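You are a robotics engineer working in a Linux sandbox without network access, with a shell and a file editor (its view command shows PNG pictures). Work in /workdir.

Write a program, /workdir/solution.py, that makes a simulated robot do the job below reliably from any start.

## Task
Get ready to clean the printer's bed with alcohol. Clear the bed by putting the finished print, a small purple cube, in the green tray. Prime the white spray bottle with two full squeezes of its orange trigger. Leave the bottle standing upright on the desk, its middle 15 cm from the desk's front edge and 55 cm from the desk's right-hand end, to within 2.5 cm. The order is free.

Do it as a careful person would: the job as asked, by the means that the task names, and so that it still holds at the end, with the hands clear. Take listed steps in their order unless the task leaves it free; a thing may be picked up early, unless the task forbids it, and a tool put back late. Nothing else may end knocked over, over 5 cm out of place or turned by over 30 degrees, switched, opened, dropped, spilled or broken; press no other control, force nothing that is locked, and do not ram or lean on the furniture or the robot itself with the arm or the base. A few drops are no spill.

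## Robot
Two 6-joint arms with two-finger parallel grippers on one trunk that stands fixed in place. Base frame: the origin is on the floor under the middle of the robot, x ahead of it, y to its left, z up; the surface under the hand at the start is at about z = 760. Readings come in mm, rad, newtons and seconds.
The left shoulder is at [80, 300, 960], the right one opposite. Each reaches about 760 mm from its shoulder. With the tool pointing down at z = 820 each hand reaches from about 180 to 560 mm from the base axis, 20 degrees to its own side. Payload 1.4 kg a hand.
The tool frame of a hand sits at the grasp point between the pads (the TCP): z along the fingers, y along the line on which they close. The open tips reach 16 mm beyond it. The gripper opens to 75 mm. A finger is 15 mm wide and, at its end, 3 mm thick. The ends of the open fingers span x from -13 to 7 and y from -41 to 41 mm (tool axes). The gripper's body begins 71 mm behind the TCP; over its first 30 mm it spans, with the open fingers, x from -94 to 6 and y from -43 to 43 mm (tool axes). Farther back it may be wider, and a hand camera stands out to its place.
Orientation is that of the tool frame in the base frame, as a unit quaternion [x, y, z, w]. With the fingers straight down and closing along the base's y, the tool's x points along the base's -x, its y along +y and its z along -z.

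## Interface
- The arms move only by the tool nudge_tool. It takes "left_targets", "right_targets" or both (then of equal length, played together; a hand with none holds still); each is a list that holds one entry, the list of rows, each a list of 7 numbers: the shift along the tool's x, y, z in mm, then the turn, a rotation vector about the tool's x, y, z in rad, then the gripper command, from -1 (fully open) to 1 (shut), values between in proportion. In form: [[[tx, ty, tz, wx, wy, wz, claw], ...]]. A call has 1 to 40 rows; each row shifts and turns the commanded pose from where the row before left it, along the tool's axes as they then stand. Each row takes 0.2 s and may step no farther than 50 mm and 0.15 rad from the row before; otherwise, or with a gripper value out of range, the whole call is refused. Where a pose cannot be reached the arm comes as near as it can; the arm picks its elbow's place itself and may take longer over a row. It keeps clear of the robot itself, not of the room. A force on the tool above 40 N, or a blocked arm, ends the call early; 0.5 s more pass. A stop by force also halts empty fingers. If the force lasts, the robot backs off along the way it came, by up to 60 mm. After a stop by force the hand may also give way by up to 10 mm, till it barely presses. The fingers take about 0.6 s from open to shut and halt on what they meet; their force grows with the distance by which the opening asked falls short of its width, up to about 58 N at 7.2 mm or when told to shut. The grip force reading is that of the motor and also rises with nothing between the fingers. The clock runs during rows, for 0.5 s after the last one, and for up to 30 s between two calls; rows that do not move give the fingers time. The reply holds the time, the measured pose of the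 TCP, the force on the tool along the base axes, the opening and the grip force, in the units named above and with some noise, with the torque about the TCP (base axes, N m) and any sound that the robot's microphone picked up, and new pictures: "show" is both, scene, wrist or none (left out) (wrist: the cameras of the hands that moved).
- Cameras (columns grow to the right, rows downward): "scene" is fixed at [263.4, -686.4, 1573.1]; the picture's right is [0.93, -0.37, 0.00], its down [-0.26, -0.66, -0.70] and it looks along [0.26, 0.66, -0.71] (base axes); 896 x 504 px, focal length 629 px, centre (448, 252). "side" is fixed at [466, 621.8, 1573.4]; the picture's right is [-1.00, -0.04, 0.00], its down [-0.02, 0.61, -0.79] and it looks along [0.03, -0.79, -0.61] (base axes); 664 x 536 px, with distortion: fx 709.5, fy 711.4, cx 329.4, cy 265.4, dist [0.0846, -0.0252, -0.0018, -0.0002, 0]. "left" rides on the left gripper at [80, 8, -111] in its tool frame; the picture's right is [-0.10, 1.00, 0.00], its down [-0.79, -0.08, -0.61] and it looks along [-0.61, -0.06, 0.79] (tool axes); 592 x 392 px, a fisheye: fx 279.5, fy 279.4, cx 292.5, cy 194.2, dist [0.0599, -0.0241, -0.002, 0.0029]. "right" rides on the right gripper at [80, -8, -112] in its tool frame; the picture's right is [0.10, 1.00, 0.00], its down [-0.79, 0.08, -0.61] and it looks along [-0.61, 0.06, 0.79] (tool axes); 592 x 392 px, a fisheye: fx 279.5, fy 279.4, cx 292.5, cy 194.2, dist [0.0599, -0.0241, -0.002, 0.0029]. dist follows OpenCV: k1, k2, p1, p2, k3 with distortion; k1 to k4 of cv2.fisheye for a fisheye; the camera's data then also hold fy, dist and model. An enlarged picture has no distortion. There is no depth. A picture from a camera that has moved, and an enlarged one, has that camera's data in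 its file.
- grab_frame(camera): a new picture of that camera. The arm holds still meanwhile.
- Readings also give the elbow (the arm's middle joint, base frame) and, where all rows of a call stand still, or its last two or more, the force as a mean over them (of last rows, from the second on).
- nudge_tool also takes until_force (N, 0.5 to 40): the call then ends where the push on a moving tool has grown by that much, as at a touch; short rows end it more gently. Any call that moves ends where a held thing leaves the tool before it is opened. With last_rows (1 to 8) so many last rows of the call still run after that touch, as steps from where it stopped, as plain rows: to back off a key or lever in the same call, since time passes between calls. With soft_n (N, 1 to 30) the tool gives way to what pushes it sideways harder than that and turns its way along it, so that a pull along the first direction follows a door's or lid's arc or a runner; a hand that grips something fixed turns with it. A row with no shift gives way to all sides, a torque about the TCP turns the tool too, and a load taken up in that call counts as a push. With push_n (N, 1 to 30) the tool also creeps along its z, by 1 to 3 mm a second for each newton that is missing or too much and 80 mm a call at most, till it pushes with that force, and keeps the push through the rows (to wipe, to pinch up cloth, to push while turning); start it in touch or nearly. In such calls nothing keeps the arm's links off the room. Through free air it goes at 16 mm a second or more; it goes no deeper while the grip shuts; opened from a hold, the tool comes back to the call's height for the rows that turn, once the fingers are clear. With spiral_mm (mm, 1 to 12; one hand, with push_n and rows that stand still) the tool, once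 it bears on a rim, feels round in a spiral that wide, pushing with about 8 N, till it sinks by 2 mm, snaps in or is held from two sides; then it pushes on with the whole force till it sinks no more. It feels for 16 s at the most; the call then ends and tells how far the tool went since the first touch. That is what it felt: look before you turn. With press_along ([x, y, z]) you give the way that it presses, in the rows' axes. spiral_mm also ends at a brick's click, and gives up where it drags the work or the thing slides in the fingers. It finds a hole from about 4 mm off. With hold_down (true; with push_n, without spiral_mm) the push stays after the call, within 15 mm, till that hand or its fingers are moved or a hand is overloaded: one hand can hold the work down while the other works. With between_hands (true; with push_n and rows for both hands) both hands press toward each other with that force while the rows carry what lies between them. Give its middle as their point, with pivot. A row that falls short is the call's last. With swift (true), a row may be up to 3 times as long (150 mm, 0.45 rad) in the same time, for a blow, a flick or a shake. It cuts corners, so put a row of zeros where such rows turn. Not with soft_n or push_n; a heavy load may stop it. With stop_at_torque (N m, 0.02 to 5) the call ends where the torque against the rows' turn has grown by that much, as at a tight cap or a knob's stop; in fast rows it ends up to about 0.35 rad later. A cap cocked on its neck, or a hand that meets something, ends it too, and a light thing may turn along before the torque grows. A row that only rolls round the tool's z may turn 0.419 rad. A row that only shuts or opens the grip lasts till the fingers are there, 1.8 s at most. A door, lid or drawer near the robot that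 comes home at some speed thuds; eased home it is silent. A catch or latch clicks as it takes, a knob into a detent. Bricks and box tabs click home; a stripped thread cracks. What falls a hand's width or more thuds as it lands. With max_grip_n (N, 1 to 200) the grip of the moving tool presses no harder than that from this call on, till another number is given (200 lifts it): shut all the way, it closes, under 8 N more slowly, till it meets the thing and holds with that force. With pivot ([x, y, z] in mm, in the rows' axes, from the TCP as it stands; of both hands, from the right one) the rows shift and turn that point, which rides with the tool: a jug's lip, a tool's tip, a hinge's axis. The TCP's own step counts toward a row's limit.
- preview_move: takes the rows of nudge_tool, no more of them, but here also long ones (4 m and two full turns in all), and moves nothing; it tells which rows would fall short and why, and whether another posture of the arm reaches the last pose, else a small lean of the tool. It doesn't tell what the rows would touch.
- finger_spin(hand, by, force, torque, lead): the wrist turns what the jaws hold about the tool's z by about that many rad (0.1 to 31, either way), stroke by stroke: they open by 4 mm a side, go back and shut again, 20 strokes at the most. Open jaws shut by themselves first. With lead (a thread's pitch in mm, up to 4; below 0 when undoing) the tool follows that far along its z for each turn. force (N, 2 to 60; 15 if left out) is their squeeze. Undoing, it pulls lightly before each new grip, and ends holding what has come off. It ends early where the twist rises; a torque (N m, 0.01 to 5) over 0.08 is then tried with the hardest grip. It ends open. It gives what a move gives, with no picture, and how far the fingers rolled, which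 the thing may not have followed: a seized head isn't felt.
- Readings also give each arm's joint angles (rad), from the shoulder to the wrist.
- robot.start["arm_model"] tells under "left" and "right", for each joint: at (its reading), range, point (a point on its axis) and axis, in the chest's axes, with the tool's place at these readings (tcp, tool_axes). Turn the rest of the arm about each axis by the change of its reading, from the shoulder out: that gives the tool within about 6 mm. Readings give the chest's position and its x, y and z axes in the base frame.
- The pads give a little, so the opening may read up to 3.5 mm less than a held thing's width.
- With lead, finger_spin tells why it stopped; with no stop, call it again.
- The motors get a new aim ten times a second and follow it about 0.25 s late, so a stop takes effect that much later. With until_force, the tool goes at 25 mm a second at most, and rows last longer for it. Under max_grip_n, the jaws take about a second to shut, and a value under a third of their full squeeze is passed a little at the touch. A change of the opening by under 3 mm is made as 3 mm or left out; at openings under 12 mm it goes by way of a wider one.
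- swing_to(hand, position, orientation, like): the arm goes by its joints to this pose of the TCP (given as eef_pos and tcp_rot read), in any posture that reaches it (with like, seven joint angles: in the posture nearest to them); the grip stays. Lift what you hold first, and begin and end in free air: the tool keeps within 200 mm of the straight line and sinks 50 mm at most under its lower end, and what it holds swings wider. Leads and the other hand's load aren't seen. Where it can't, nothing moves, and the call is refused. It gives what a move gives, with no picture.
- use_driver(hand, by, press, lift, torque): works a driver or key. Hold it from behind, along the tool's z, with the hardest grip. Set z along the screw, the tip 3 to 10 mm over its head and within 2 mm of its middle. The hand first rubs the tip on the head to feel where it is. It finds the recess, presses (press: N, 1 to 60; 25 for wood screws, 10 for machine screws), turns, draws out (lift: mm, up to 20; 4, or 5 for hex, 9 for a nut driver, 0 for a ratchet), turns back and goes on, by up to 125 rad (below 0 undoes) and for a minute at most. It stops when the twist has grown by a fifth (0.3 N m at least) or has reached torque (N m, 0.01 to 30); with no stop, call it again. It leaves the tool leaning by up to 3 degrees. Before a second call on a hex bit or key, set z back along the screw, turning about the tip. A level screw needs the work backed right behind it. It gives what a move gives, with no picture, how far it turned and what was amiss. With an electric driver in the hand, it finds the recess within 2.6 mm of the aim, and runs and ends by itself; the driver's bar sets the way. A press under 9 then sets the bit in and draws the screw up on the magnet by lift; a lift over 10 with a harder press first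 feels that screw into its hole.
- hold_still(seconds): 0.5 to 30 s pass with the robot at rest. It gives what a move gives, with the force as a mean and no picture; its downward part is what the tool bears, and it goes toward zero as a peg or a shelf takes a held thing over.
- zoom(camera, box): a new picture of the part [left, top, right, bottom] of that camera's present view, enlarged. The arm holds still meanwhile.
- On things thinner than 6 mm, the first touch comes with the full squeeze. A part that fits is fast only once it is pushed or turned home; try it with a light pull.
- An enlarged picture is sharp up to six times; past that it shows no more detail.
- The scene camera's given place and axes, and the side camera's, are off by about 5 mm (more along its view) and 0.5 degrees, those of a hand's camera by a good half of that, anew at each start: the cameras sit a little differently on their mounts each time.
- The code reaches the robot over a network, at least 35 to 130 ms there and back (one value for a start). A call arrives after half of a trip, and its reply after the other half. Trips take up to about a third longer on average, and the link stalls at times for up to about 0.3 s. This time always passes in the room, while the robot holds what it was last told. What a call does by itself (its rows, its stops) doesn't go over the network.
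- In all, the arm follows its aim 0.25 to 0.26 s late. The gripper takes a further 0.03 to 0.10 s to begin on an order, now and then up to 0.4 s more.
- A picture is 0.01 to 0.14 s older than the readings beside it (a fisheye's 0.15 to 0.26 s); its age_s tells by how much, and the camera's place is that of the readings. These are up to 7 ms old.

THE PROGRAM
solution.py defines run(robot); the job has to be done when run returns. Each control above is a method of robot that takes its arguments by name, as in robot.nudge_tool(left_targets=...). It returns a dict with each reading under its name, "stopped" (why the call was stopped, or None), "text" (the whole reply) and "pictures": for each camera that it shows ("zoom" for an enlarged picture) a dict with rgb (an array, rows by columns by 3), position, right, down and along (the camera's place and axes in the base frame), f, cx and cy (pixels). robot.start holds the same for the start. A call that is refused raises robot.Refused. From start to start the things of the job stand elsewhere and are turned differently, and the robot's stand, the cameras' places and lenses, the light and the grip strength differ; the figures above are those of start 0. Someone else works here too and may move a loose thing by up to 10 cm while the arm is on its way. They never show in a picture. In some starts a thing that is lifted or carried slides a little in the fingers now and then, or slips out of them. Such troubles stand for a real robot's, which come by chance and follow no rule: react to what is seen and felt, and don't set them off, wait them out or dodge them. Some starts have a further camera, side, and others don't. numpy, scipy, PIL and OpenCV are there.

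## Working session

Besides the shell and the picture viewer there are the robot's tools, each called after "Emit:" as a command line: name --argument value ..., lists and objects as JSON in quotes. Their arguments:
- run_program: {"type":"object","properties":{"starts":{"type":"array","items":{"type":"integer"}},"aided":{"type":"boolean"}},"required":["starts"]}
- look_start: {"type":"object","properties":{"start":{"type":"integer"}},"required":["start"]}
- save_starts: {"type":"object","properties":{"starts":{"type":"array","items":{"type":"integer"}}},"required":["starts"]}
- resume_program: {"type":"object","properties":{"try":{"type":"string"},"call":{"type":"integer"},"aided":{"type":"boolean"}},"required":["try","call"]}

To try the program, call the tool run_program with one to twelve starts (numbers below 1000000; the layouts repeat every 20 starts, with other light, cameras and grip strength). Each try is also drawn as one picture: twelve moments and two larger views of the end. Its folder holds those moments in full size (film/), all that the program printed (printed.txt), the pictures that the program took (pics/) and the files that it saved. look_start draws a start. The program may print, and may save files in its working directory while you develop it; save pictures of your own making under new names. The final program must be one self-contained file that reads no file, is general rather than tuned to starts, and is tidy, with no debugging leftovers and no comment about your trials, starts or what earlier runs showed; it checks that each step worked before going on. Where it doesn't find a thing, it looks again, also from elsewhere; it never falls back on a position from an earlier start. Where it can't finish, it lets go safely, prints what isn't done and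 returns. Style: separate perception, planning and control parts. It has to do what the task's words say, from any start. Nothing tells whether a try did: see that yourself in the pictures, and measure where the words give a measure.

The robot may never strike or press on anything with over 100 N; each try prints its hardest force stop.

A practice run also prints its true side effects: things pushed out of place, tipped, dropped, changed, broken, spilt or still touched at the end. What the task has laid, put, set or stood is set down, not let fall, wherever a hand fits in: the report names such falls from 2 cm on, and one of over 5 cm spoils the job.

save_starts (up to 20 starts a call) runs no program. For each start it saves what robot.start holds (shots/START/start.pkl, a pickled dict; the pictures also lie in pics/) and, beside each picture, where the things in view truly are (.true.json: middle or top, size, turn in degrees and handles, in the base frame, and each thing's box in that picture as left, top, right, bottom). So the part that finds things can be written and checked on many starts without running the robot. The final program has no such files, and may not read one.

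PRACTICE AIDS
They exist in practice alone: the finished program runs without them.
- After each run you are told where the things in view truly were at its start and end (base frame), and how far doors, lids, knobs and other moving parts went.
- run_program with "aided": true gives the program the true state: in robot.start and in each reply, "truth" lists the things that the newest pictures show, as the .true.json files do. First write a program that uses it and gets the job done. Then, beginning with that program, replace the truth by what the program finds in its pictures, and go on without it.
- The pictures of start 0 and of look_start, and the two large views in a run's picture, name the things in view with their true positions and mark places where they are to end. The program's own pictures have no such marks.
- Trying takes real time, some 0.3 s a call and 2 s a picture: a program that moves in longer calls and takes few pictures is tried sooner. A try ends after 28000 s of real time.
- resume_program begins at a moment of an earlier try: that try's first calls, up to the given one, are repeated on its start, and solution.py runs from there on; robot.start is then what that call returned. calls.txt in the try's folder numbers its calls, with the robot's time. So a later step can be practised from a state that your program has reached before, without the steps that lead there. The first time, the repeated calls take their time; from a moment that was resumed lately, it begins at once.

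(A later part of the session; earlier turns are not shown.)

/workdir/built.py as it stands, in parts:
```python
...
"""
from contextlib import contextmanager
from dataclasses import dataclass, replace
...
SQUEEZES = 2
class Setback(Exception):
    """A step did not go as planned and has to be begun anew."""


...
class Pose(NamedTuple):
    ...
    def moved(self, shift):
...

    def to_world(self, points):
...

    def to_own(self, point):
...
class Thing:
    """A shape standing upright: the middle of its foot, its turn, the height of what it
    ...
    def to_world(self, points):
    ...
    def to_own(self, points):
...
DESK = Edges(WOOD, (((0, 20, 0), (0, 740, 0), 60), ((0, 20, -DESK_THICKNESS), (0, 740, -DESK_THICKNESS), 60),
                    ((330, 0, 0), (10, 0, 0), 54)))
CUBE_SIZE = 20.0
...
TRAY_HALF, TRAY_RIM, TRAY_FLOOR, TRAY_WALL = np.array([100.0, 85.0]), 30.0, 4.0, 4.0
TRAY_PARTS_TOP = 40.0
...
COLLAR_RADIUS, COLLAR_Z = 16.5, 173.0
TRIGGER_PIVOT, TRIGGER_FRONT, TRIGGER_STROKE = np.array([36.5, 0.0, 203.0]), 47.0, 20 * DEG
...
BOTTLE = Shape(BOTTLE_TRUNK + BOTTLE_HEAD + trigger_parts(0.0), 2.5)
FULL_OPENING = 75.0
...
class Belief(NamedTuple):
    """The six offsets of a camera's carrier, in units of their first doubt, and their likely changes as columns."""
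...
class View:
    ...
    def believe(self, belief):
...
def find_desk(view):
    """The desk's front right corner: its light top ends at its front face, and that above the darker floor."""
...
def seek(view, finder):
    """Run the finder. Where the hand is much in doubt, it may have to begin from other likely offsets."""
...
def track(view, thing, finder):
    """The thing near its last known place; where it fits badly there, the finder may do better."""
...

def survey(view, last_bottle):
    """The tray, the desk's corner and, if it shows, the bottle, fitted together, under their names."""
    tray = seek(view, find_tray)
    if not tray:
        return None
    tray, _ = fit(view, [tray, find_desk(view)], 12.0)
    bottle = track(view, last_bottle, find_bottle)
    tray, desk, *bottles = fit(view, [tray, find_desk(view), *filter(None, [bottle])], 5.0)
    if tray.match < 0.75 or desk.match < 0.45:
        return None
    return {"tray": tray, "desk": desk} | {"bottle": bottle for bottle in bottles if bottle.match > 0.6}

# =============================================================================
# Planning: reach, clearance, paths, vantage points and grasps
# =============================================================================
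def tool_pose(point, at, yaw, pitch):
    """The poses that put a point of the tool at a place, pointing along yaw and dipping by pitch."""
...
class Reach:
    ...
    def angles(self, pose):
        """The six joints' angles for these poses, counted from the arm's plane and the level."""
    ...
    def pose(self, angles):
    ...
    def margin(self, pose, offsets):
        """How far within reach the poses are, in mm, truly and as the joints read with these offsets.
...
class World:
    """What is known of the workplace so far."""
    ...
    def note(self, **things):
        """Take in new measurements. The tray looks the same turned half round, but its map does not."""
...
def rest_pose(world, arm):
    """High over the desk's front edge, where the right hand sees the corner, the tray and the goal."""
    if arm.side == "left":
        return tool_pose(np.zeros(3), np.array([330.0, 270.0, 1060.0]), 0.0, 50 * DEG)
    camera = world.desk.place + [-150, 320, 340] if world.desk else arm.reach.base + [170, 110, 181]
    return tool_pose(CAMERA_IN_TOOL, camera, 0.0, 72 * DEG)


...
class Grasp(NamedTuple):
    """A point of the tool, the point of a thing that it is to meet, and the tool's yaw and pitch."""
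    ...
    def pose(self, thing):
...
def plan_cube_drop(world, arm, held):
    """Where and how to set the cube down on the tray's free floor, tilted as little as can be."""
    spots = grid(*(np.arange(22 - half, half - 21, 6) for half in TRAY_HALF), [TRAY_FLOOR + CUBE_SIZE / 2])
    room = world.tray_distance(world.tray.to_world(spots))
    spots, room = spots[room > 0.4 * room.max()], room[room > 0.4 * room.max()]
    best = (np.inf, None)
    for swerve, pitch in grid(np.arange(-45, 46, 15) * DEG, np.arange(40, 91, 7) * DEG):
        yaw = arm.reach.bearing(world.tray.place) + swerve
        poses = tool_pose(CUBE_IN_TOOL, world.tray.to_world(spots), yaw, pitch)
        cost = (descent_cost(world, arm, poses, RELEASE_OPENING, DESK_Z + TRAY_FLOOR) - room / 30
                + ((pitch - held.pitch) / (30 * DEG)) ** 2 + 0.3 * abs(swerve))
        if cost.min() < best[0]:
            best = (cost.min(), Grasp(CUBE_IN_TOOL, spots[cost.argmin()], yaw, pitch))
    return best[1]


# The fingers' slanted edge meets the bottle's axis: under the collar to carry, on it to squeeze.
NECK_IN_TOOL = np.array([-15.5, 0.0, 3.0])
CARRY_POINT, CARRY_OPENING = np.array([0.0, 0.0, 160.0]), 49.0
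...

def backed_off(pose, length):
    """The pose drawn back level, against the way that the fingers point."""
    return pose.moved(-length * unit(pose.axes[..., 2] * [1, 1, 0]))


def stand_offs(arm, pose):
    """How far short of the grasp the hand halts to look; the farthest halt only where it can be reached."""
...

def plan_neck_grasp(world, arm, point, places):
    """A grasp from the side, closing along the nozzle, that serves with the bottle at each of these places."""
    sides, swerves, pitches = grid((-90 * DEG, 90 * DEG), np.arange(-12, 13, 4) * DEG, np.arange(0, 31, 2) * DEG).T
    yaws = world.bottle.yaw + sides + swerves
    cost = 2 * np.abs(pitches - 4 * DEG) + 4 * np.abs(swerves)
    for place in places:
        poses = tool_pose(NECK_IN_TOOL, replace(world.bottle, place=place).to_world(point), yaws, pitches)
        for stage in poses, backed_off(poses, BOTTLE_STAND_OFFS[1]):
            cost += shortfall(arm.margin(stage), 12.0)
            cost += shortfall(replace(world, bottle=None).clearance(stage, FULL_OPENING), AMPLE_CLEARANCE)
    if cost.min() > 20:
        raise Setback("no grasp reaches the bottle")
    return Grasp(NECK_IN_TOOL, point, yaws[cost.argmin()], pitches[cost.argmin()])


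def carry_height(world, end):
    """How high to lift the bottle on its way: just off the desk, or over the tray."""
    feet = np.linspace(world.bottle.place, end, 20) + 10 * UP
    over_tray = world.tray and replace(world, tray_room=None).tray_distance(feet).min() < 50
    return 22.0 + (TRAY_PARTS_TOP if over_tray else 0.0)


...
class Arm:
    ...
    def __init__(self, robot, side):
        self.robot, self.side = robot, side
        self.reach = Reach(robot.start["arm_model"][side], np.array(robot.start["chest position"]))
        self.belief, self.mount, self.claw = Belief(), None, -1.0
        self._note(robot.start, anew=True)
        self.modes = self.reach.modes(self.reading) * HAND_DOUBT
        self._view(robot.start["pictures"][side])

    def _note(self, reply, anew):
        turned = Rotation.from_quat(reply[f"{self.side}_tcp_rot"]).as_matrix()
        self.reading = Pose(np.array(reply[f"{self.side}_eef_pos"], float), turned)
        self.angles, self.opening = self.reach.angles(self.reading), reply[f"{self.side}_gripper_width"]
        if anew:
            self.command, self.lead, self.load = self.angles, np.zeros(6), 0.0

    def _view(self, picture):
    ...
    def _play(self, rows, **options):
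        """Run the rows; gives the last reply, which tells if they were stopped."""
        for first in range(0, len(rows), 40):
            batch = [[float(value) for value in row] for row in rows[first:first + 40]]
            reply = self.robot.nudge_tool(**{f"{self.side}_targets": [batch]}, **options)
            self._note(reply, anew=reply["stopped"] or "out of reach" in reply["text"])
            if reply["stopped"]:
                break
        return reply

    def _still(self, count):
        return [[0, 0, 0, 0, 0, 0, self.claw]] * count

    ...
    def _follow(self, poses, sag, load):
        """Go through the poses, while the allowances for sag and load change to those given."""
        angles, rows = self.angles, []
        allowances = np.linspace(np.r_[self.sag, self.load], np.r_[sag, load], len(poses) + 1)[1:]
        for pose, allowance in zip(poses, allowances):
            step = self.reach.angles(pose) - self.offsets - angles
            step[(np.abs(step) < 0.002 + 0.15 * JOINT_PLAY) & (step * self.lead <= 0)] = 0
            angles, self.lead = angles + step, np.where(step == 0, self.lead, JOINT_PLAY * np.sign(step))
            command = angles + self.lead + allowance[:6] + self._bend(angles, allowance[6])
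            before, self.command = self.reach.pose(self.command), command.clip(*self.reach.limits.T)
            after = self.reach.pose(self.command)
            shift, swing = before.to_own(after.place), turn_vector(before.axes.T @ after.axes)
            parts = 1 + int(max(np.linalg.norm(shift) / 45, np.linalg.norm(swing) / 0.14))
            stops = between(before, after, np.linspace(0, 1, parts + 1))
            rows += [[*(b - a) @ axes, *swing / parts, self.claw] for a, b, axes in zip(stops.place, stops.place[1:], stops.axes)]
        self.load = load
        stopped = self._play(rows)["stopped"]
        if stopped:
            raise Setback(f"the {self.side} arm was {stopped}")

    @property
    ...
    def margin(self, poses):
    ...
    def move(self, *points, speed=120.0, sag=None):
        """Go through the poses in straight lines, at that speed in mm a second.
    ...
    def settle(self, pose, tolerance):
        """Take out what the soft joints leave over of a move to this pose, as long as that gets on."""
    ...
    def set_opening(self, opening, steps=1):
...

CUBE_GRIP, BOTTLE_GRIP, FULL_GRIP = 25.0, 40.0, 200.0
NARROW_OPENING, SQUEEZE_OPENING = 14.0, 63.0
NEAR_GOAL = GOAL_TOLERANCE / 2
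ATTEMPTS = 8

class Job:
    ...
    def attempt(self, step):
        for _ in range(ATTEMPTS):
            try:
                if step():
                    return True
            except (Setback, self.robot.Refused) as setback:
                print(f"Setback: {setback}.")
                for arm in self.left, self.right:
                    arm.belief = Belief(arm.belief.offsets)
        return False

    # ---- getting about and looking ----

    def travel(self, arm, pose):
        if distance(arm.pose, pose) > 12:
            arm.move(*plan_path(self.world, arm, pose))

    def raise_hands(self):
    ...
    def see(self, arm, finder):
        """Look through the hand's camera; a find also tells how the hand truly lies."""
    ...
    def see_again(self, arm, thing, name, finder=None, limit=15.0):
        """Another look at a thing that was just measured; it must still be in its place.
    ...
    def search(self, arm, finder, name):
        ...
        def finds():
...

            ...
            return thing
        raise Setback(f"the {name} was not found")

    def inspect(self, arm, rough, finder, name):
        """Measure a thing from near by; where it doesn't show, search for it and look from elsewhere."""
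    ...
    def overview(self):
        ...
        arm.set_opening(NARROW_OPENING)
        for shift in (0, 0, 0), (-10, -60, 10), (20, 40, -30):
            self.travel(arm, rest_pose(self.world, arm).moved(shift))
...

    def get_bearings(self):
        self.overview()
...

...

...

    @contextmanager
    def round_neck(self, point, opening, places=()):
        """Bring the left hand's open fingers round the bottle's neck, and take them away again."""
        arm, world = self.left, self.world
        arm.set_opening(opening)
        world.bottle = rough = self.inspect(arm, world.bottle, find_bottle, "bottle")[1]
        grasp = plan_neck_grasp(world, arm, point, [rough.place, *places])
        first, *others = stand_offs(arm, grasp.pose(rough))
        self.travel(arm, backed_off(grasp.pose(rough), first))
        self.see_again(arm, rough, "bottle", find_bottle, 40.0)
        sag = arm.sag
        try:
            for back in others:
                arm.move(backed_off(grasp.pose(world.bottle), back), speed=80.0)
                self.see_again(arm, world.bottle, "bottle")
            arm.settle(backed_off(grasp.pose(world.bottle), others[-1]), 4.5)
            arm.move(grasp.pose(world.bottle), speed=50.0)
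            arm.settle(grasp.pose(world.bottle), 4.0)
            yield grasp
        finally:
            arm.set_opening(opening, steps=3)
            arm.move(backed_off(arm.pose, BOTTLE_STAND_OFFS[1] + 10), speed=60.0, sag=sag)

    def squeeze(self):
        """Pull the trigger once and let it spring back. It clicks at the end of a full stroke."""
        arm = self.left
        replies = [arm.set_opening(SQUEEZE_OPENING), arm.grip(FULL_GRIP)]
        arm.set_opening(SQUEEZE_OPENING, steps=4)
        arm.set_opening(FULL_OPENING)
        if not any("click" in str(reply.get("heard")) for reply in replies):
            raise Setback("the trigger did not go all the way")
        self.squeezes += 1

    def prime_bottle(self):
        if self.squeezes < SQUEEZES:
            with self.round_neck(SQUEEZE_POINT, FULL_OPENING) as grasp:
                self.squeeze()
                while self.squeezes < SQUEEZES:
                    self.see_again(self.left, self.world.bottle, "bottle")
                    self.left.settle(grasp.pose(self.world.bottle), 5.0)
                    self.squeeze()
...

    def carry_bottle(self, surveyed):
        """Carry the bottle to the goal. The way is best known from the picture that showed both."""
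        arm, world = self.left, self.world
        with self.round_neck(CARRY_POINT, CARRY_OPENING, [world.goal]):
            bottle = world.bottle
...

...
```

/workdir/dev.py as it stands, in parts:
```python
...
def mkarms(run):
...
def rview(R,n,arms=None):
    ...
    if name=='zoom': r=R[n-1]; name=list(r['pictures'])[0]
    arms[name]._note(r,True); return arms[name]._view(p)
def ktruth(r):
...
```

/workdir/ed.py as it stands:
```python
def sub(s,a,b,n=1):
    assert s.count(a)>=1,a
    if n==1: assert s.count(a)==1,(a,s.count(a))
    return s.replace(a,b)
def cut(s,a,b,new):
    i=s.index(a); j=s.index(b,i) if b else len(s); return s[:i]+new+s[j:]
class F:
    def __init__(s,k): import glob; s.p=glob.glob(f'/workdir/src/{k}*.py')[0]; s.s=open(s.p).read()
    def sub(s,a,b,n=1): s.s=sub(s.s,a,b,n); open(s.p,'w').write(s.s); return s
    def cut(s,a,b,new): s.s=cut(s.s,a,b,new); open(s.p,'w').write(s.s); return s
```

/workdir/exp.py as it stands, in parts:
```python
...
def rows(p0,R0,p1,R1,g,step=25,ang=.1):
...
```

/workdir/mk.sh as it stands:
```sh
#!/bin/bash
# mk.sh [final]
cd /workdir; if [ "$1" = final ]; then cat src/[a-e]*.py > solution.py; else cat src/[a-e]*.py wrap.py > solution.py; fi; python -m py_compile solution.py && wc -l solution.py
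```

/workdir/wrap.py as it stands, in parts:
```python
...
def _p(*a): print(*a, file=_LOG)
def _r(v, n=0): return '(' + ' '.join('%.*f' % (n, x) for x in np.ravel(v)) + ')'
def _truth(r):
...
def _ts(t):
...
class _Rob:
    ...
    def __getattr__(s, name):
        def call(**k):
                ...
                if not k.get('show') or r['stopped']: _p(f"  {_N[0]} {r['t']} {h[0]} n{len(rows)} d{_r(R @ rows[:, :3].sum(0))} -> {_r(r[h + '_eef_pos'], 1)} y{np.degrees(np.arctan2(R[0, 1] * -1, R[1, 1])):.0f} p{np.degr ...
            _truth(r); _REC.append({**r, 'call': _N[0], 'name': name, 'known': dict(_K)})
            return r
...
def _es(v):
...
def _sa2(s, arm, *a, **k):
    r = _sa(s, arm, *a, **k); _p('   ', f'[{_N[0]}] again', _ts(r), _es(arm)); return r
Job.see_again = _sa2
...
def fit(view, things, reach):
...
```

View /workdir/pics/a.png

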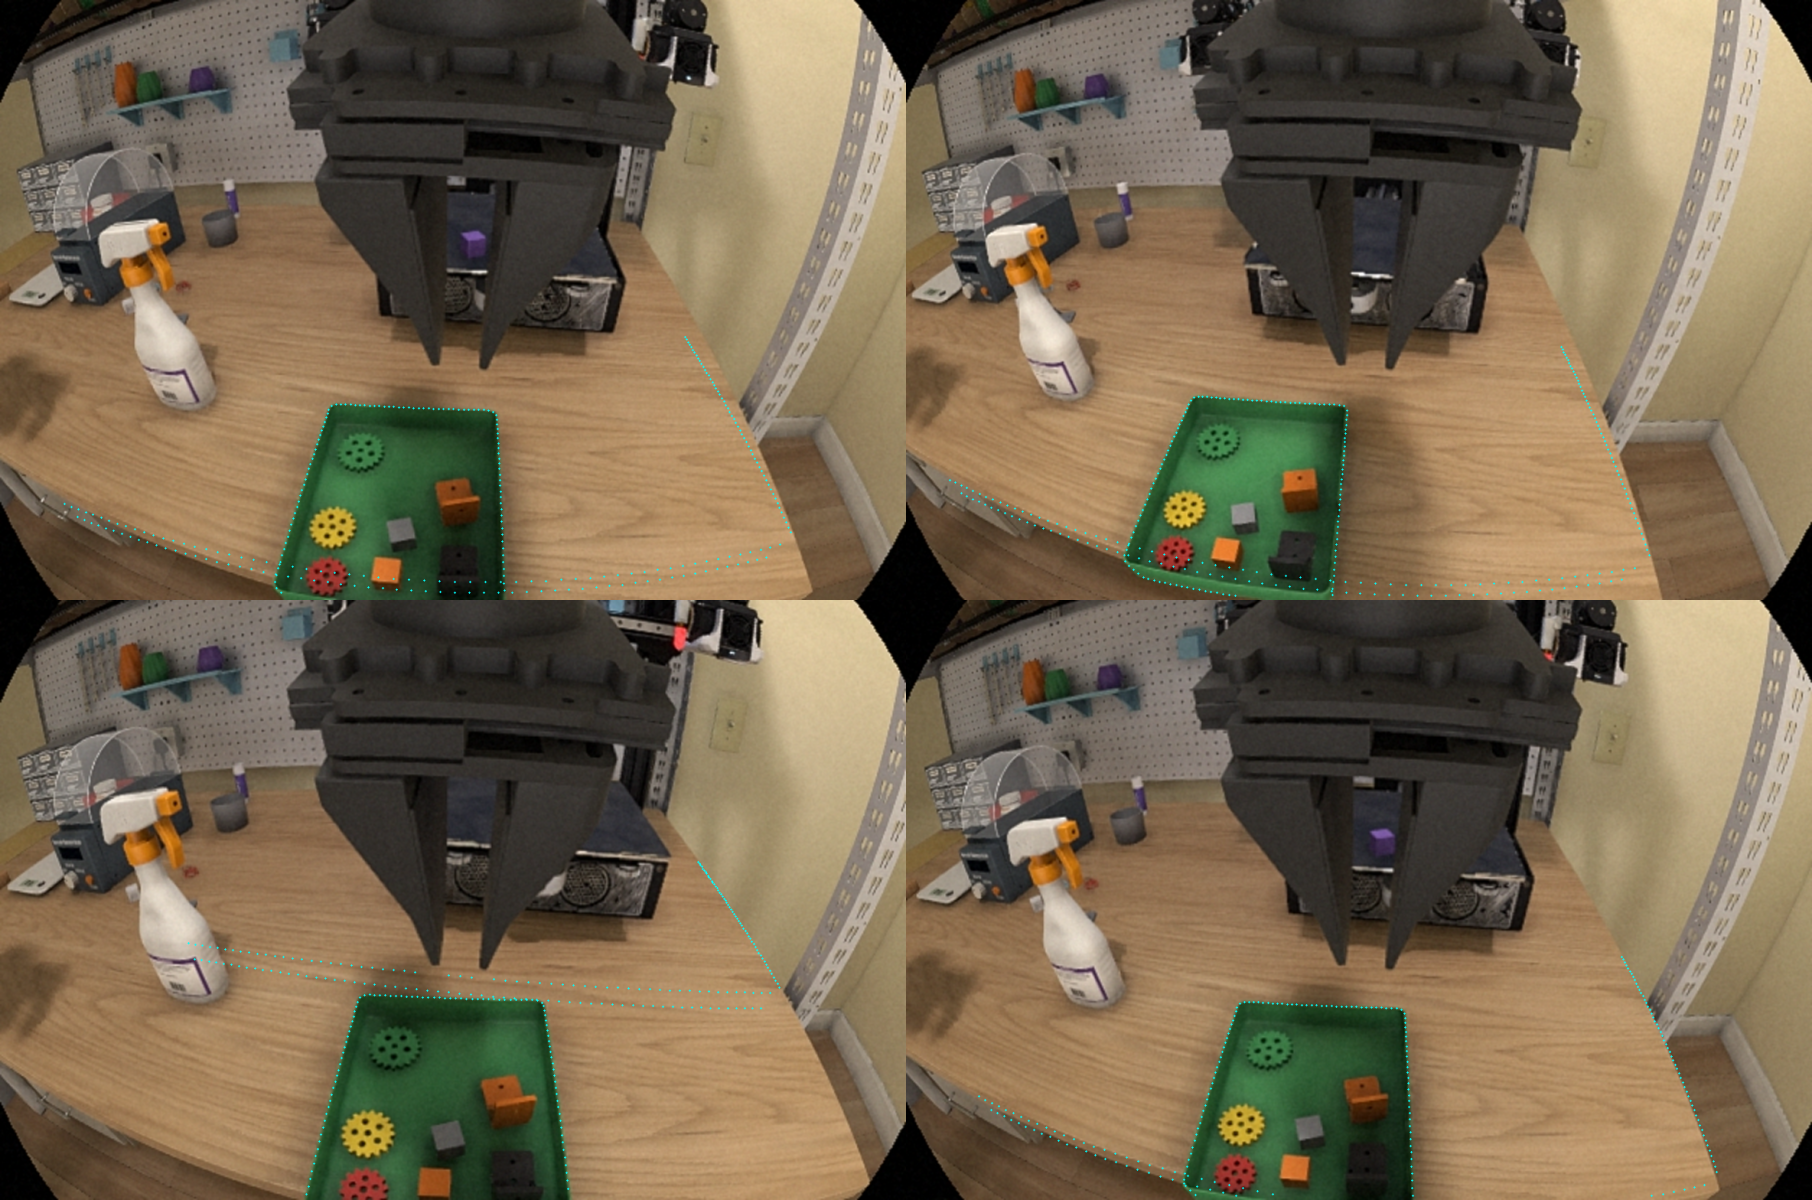

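```bash
cd /workdir && grep -c "out of reach" runs/01[34]*/dbg.txt; grep -h "out of reach" runs/01[34]*/dbg.txt | cut -c1-220 | head; cp -r src src_old3
python - <<'E'
from ed import F
F('a').sub('from contextlib import contextmanager','from contextlib import contextmanager, suppress')
F('a').sub('''    """A step did not go as planned and has to be begun anew."""
''','''    """A step did not go as planned and has to be begun anew. It uses up so much of the step's patience."""
    cost = 1


class Missing(Setback):
    """A thing was not found although it was looked for all over the desk."""
    cost = 4
''')
F('b').cut('def survey(',None,'''def survey(view, last_bottle):
    """The tray and, as far as they show, the desk's corner and the bottle, fitted together, under their names."""
    alone = seek(view, find_tray)
    if not alone or alone.match < 0.75:
        return {}
    belief = view.belief
    tray, _ = fit(view, [alone, find_desk(view)], 12.0)
    bottle = track(view, last_bottle, find_bottle)
    tray, desk, *bottles = fit(view, [tray, find_desk(view), *filter(None, [bottle])], 5.0)
    if tray.match < 0.75 or desk.match < 0.45:
        view.believe(belief)
        return {"tray": alone}
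    return {"tray": tray, "desk": desk} | {"bottle": bottle for bottle in bottles if bottle.match > 0.6}
''')
c=F('c')
c.sub('arm.reach.base + [170, 110, 181]','arm.reach.base + [115, 110, 160]')
c.sub('[TRAY_FLOOR + CUBE_SIZE / 2])\n    room','[TRAY_FLOOR + CUBE_SIZE / 2 + 3])\n    room')
c.cut("# The fingers' slanted edge meets","def backed_off",'''class Hold(NamedTuple):
    """A way to take the bottle's neck: a point on the fingers' slanted edge, the point of the bottle
    that it is to meet, and the opening with which the fingers get there."""
    in_tool: np.ndarray
    in_thing: np.ndarray
    opening: float


# To carry, the fingers pass inside the trigger and under the collar. To squeeze, they have to cover
# the trigger's knee, since their edge would wedge its lower part aside, yet stay under the head.
CARRY = Hold(np.array([-15.5, 0.0, 3.0]), np.array([0.0, 0.0, 160.0]), 49.0)
SQUEEZE = Hold(np.array([-21.0, 0.0, -2.0]), np.array([(TRIGGER_FRONT - COLLAR_RADIUS) / 2, 0.0, 173.0]), FULL_OPENING)
BOTTLE_STAND_OFFS = (90.0, 52.0, 25.0)


''')
c.sub('def plan_neck_grasp(world, arm, point, places):','def plan_neck_grasp(world, arm, hold, places):')
c.sub('tool_pose(NECK_IN_TOOL, replace(world.bottle, place=place).to_world(point), yaws, pitches)','tool_pose(hold.in_tool, replace(world.bottle, place=place).to_world(hold.in_thing), yaws, pitches)')
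c.sub('Grasp(NECK_IN_TOOL, point, yaws','Grasp(hold.in_tool, hold.in_thing, yaws')
c.sub('return 22.0 + (TRAY_PARTS_TOP','return 17.0 + (TRAY_PARTS_TOP')
d=F('d')
d.sub('''        self._note(robot.start, anew=True)
''','''        self._note(robot.start)
        self.command, self.lead, self.load = self.angles, np.zeros(6), 0.0
''')
d.sub('def _note(self, reply, anew):','def _note(self, reply):')
d.sub('''        if anew:
            self.command, self.lead, self.load = self.angles, np.zeros(6), 0.0
''','''
    def _anchor(self, reply):
        """The robot has changed the command by itself: set it to where the arm now is."""
        self.command, self.lead, self.load = self.angles.clip(*self.reach.limits.T), np.zeros(6), 0.0
        place, axes = self.reach.pose(self.command)
        with suppress(self.robot.Refused):
            self._note(self.robot.swing_to(hand=self.side, position=place.tolist(), like=reply[f"{self.side}_joint angles"],
                                           orientation=Rotation.from_matrix(axes).as_quat().tolist()))
''')
d.cut('        """Run the rows; gives the last reply','    def _still','''        """Run the rows; gives the last reply."""
        for first in range(0, len(rows), 40):
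            batch = [[float(value) for value in row] for row in rows[first:first + 40]]
            reply = self.robot.nudge_tool(**{f"{self.side}_targets": [batch]}, **options)
            self._note(reply)
            if reply["stopped"] or "out of reach" in reply["text"]:
                self._anchor(reply)
                raise Setback(f"the {self.side} arm was {reply['stopped'] or 'at the end of its reach'}")
        return reply

''')
d.sub('''        stopped = self._play(rows)["stopped"]
        if stopped:
            raise Setback(f"the {self.side} arm was {stopped}")
''','''        self._play(rows)
''')
e=F('e')
e.sub('''CUBE_GRIP, BOTTLE_GRIP, FULL_GRIP = 25.0, 40.0, 200.0
NARROW_OPENING, SQUEEZE_OPENING = 14.0, 63.0
''','''CUBE_GRIP, BOTTLE_GRIP, NARROW_OPENING = 25.0, 40.0, 14.0
# The fingers just touch the trigger, and press it home with their full force but can't reach the collar.
TOUCH_OPENING, PRESS_OPENING = 63.0, 45.0
''')
e.sub('ATTEMPTS = 8','PATIENCE = 8')
e.cut('        for _ in range(ATTEMPTS):','    # ---- getting about','''        patience = PATIENCE
        while patience > 0:
            try:
                if step():
                    return True
                patience -= 1
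            except (Setback, self.robot.Refused) as setback:
                print(f"Setback: {setback}.")
                patience -= getattr(setback, "cost", 1)
                for arm in self.left, self.right:
                    arm.belief = Belief(arm.belief.offsets)
        return False

''')
e.sub('raise Setback(f"the {name} was not found")','raise Missing(f"the {name} was not found")')
e.cut('        for shift in (0, 0, 0), (-10, -60, 10)','    def get_bearings','''        for shift in (0, 0, 0), (-20, -50, -20), (50, 30, -20):
            self.travel(arm, rest_pose(self.world, arm).moved(shift))
            _, found = self.see(arm, lambda view: survey(view, self.world.bottle))
            self.world.note(**found)
            if "desk" in found:
                return found
        raise Setback("the desk's corner and the tray were not found")

''')
e.cut('    @contextmanager','    def carry_bottle','''    @contextmanager
    def round_neck(self, hold, places=()):
        """Bring the left hand's open fingers round the bottle's neck, and take them away again."""
        arm, world = self.left, self.world
        arm.set_opening(hold.opening)
        world.bottle = rough = self.inspect(arm, world.bottle, find_bottle, "bottle")[1]
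        grasp = plan_neck_grasp(world, arm, hold, [rough.place, *places])
        first, *others = stand_offs(arm, grasp.pose(rough))
        self.travel(arm, backed_off(grasp.pose(rough), first))
        self.see_again(arm, rough, "bottle", find_bottle, 40.0)
        sag = arm.sag
        try:
            for back in others:
                arm.move(backed_off(grasp.pose(world.bottle), back), speed=80.0)
                self.see_again(arm, world.bottle, "bottle")
            arm.settle(backed_off(grasp.pose(world.bottle), others[-1]), 4.5)
            arm.move(grasp.pose(world.bottle), speed=50.0)
            arm.settle(grasp.pose(world.bottle), 4.0)
            yield grasp
        finally:
            arm.set_opening(hold.opening, steps=3)
            arm.move(backed_off(arm.pose, BOTTLE_STAND_OFFS[1] + 10), speed=60.0, sag=sag)

    def squeeze(self):
        """Pull the trigger once and let it spring back. It clicks at the end of a full stroke."""
        arm = self.left
        replies = [arm.set_opening(TOUCH_OPENING), arm.set_opening(PRESS_OPENING, steps=3)]
        full = any("click" in str(reply.get("heard")) for reply in replies)
        self.squeezes += full
        arm.set_opening(TOUCH_OPENING, steps=3)
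        arm.set_opening(FULL_OPENING)
        if not full:
            raise Setback("the trigger did not go all the way")

    def prime_bottle(self):
        if self.squeezes < SQUEEZES:
            with self.round_neck(SQUEEZE) as grasp:
                while self.squeezes < SQUEEZES:
                    self.see_again(self.left, self.world.bottle, "bottle")
                    self.left.settle(grasp.pose(self.world.bottle), 3.5)
                    self.squeeze()
        return True

''')
e.sub('self.round_neck(CARRY_POINT, CARRY_OPENING, [world.goal])','self.round_neck(CARRY, [world.goal])')
from ed import sub
s=open('dev.py').read(); open('dev.py','w').write(sub(s,'_note(r,True)','_note(r)'))
s=open('wrap.py').read()
s=sub(s,"_p('   ', f'[{_N[0]}] again', _ts(r), _es(arm)); return r","_p('   ', f'[{_N[0]}] again', _ts(r), _es(arm), 'axis' + _r(arm.pose.to_own(r.to_world([0, 0, 173])), 1) if r.shape is BOTTLE else ''); return r")
s=sub(s,"            _truth(r); _REC","            if name == 'swing_to': _p(f'  {_N[0]} swing', k['position'], r[k['hand'] + '_eef_pos'])\n            _truth(r); _REC")
open('wrap.py','w').write(s)
E
./mk.sh; python - <<'E'
from dev import *
arms=mkarms('014_start11'); a=arms['right']; w=World()
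for sh in (0,0,0),(-20,-50,-20),(50,30,-20):
    p=rest_pose(w,a).moved(sh); print(p.place.round(), a.margin(p))
    for fx in 330,430:
      for ry in -560,-460:
        w2=World(desk=Thing(DESK,np.array([fx,ry,760.]))); p=rest_pose(w2,a).moved(sh); print('   ',fx,ry,p.place.round(), a.margin(p).round())
E
```

```text
runs/013_start10/dbg.txt:0
runs/013_start5/dbg.txt:0
runs/013_start6/dbg.txt:0
runs/013_start7/dbg.txt:0
runs/013_start8/dbg.txt:0
runs/013_start9/dbg.txt:0
runs/014_start11/dbg.txt:0
runs/014_start13/dbg.txt:0
runs/014_start7/dbg.txt:0
runs/014_start8/dbg.txt:0
1657 solution.py
[ 285. -190.  998.] 60.036922397320915
    330 -560 [ 290. -240. 1019.] 50.0
    330 -460 [ 290. -140. 1019.] 46.0
    430 -560 [ 390. -240. 1019.] 53.0
    430 -460 [ 390. -140. 1019.] 45.0
[ 265. -240.  978.] 68.69607610320317
    330 -560 [ 270. -290.  999.] 58.0
    330 -460 [ 270. -190.  999.] 57.0
    430 -560 [ 370. -290.  999.] 68.0
    430 -460 [ 370. -190.  999.] 64.0
[ 335. -160.  978.] 74.37616783361662
    330 -560 [ 340. -210.  999.] 65.0
    330 -460 [ 340. -110.  999.] 57.0
    430 -560 [ 440. -210.  999.] 57.0
    430 -460 [ 440. -110.  999.] 42.0
```

```bash
cd /workdir && ./mk.sh && grep -n "PRESS_OPENING\|_anchor" solution.py | head
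```

```text
1657 solution.py
1120:    def _anchor(self, reply):
1142:                self._anchor(reply)
1263:TOUCH_OPENING, PRESS_OPENING = 63.0, 45.0
1497:        replies = [arm.set_opening(TOUCH_OPENING), arm.set_opening(PRESS_OPENING, steps=3)]
```

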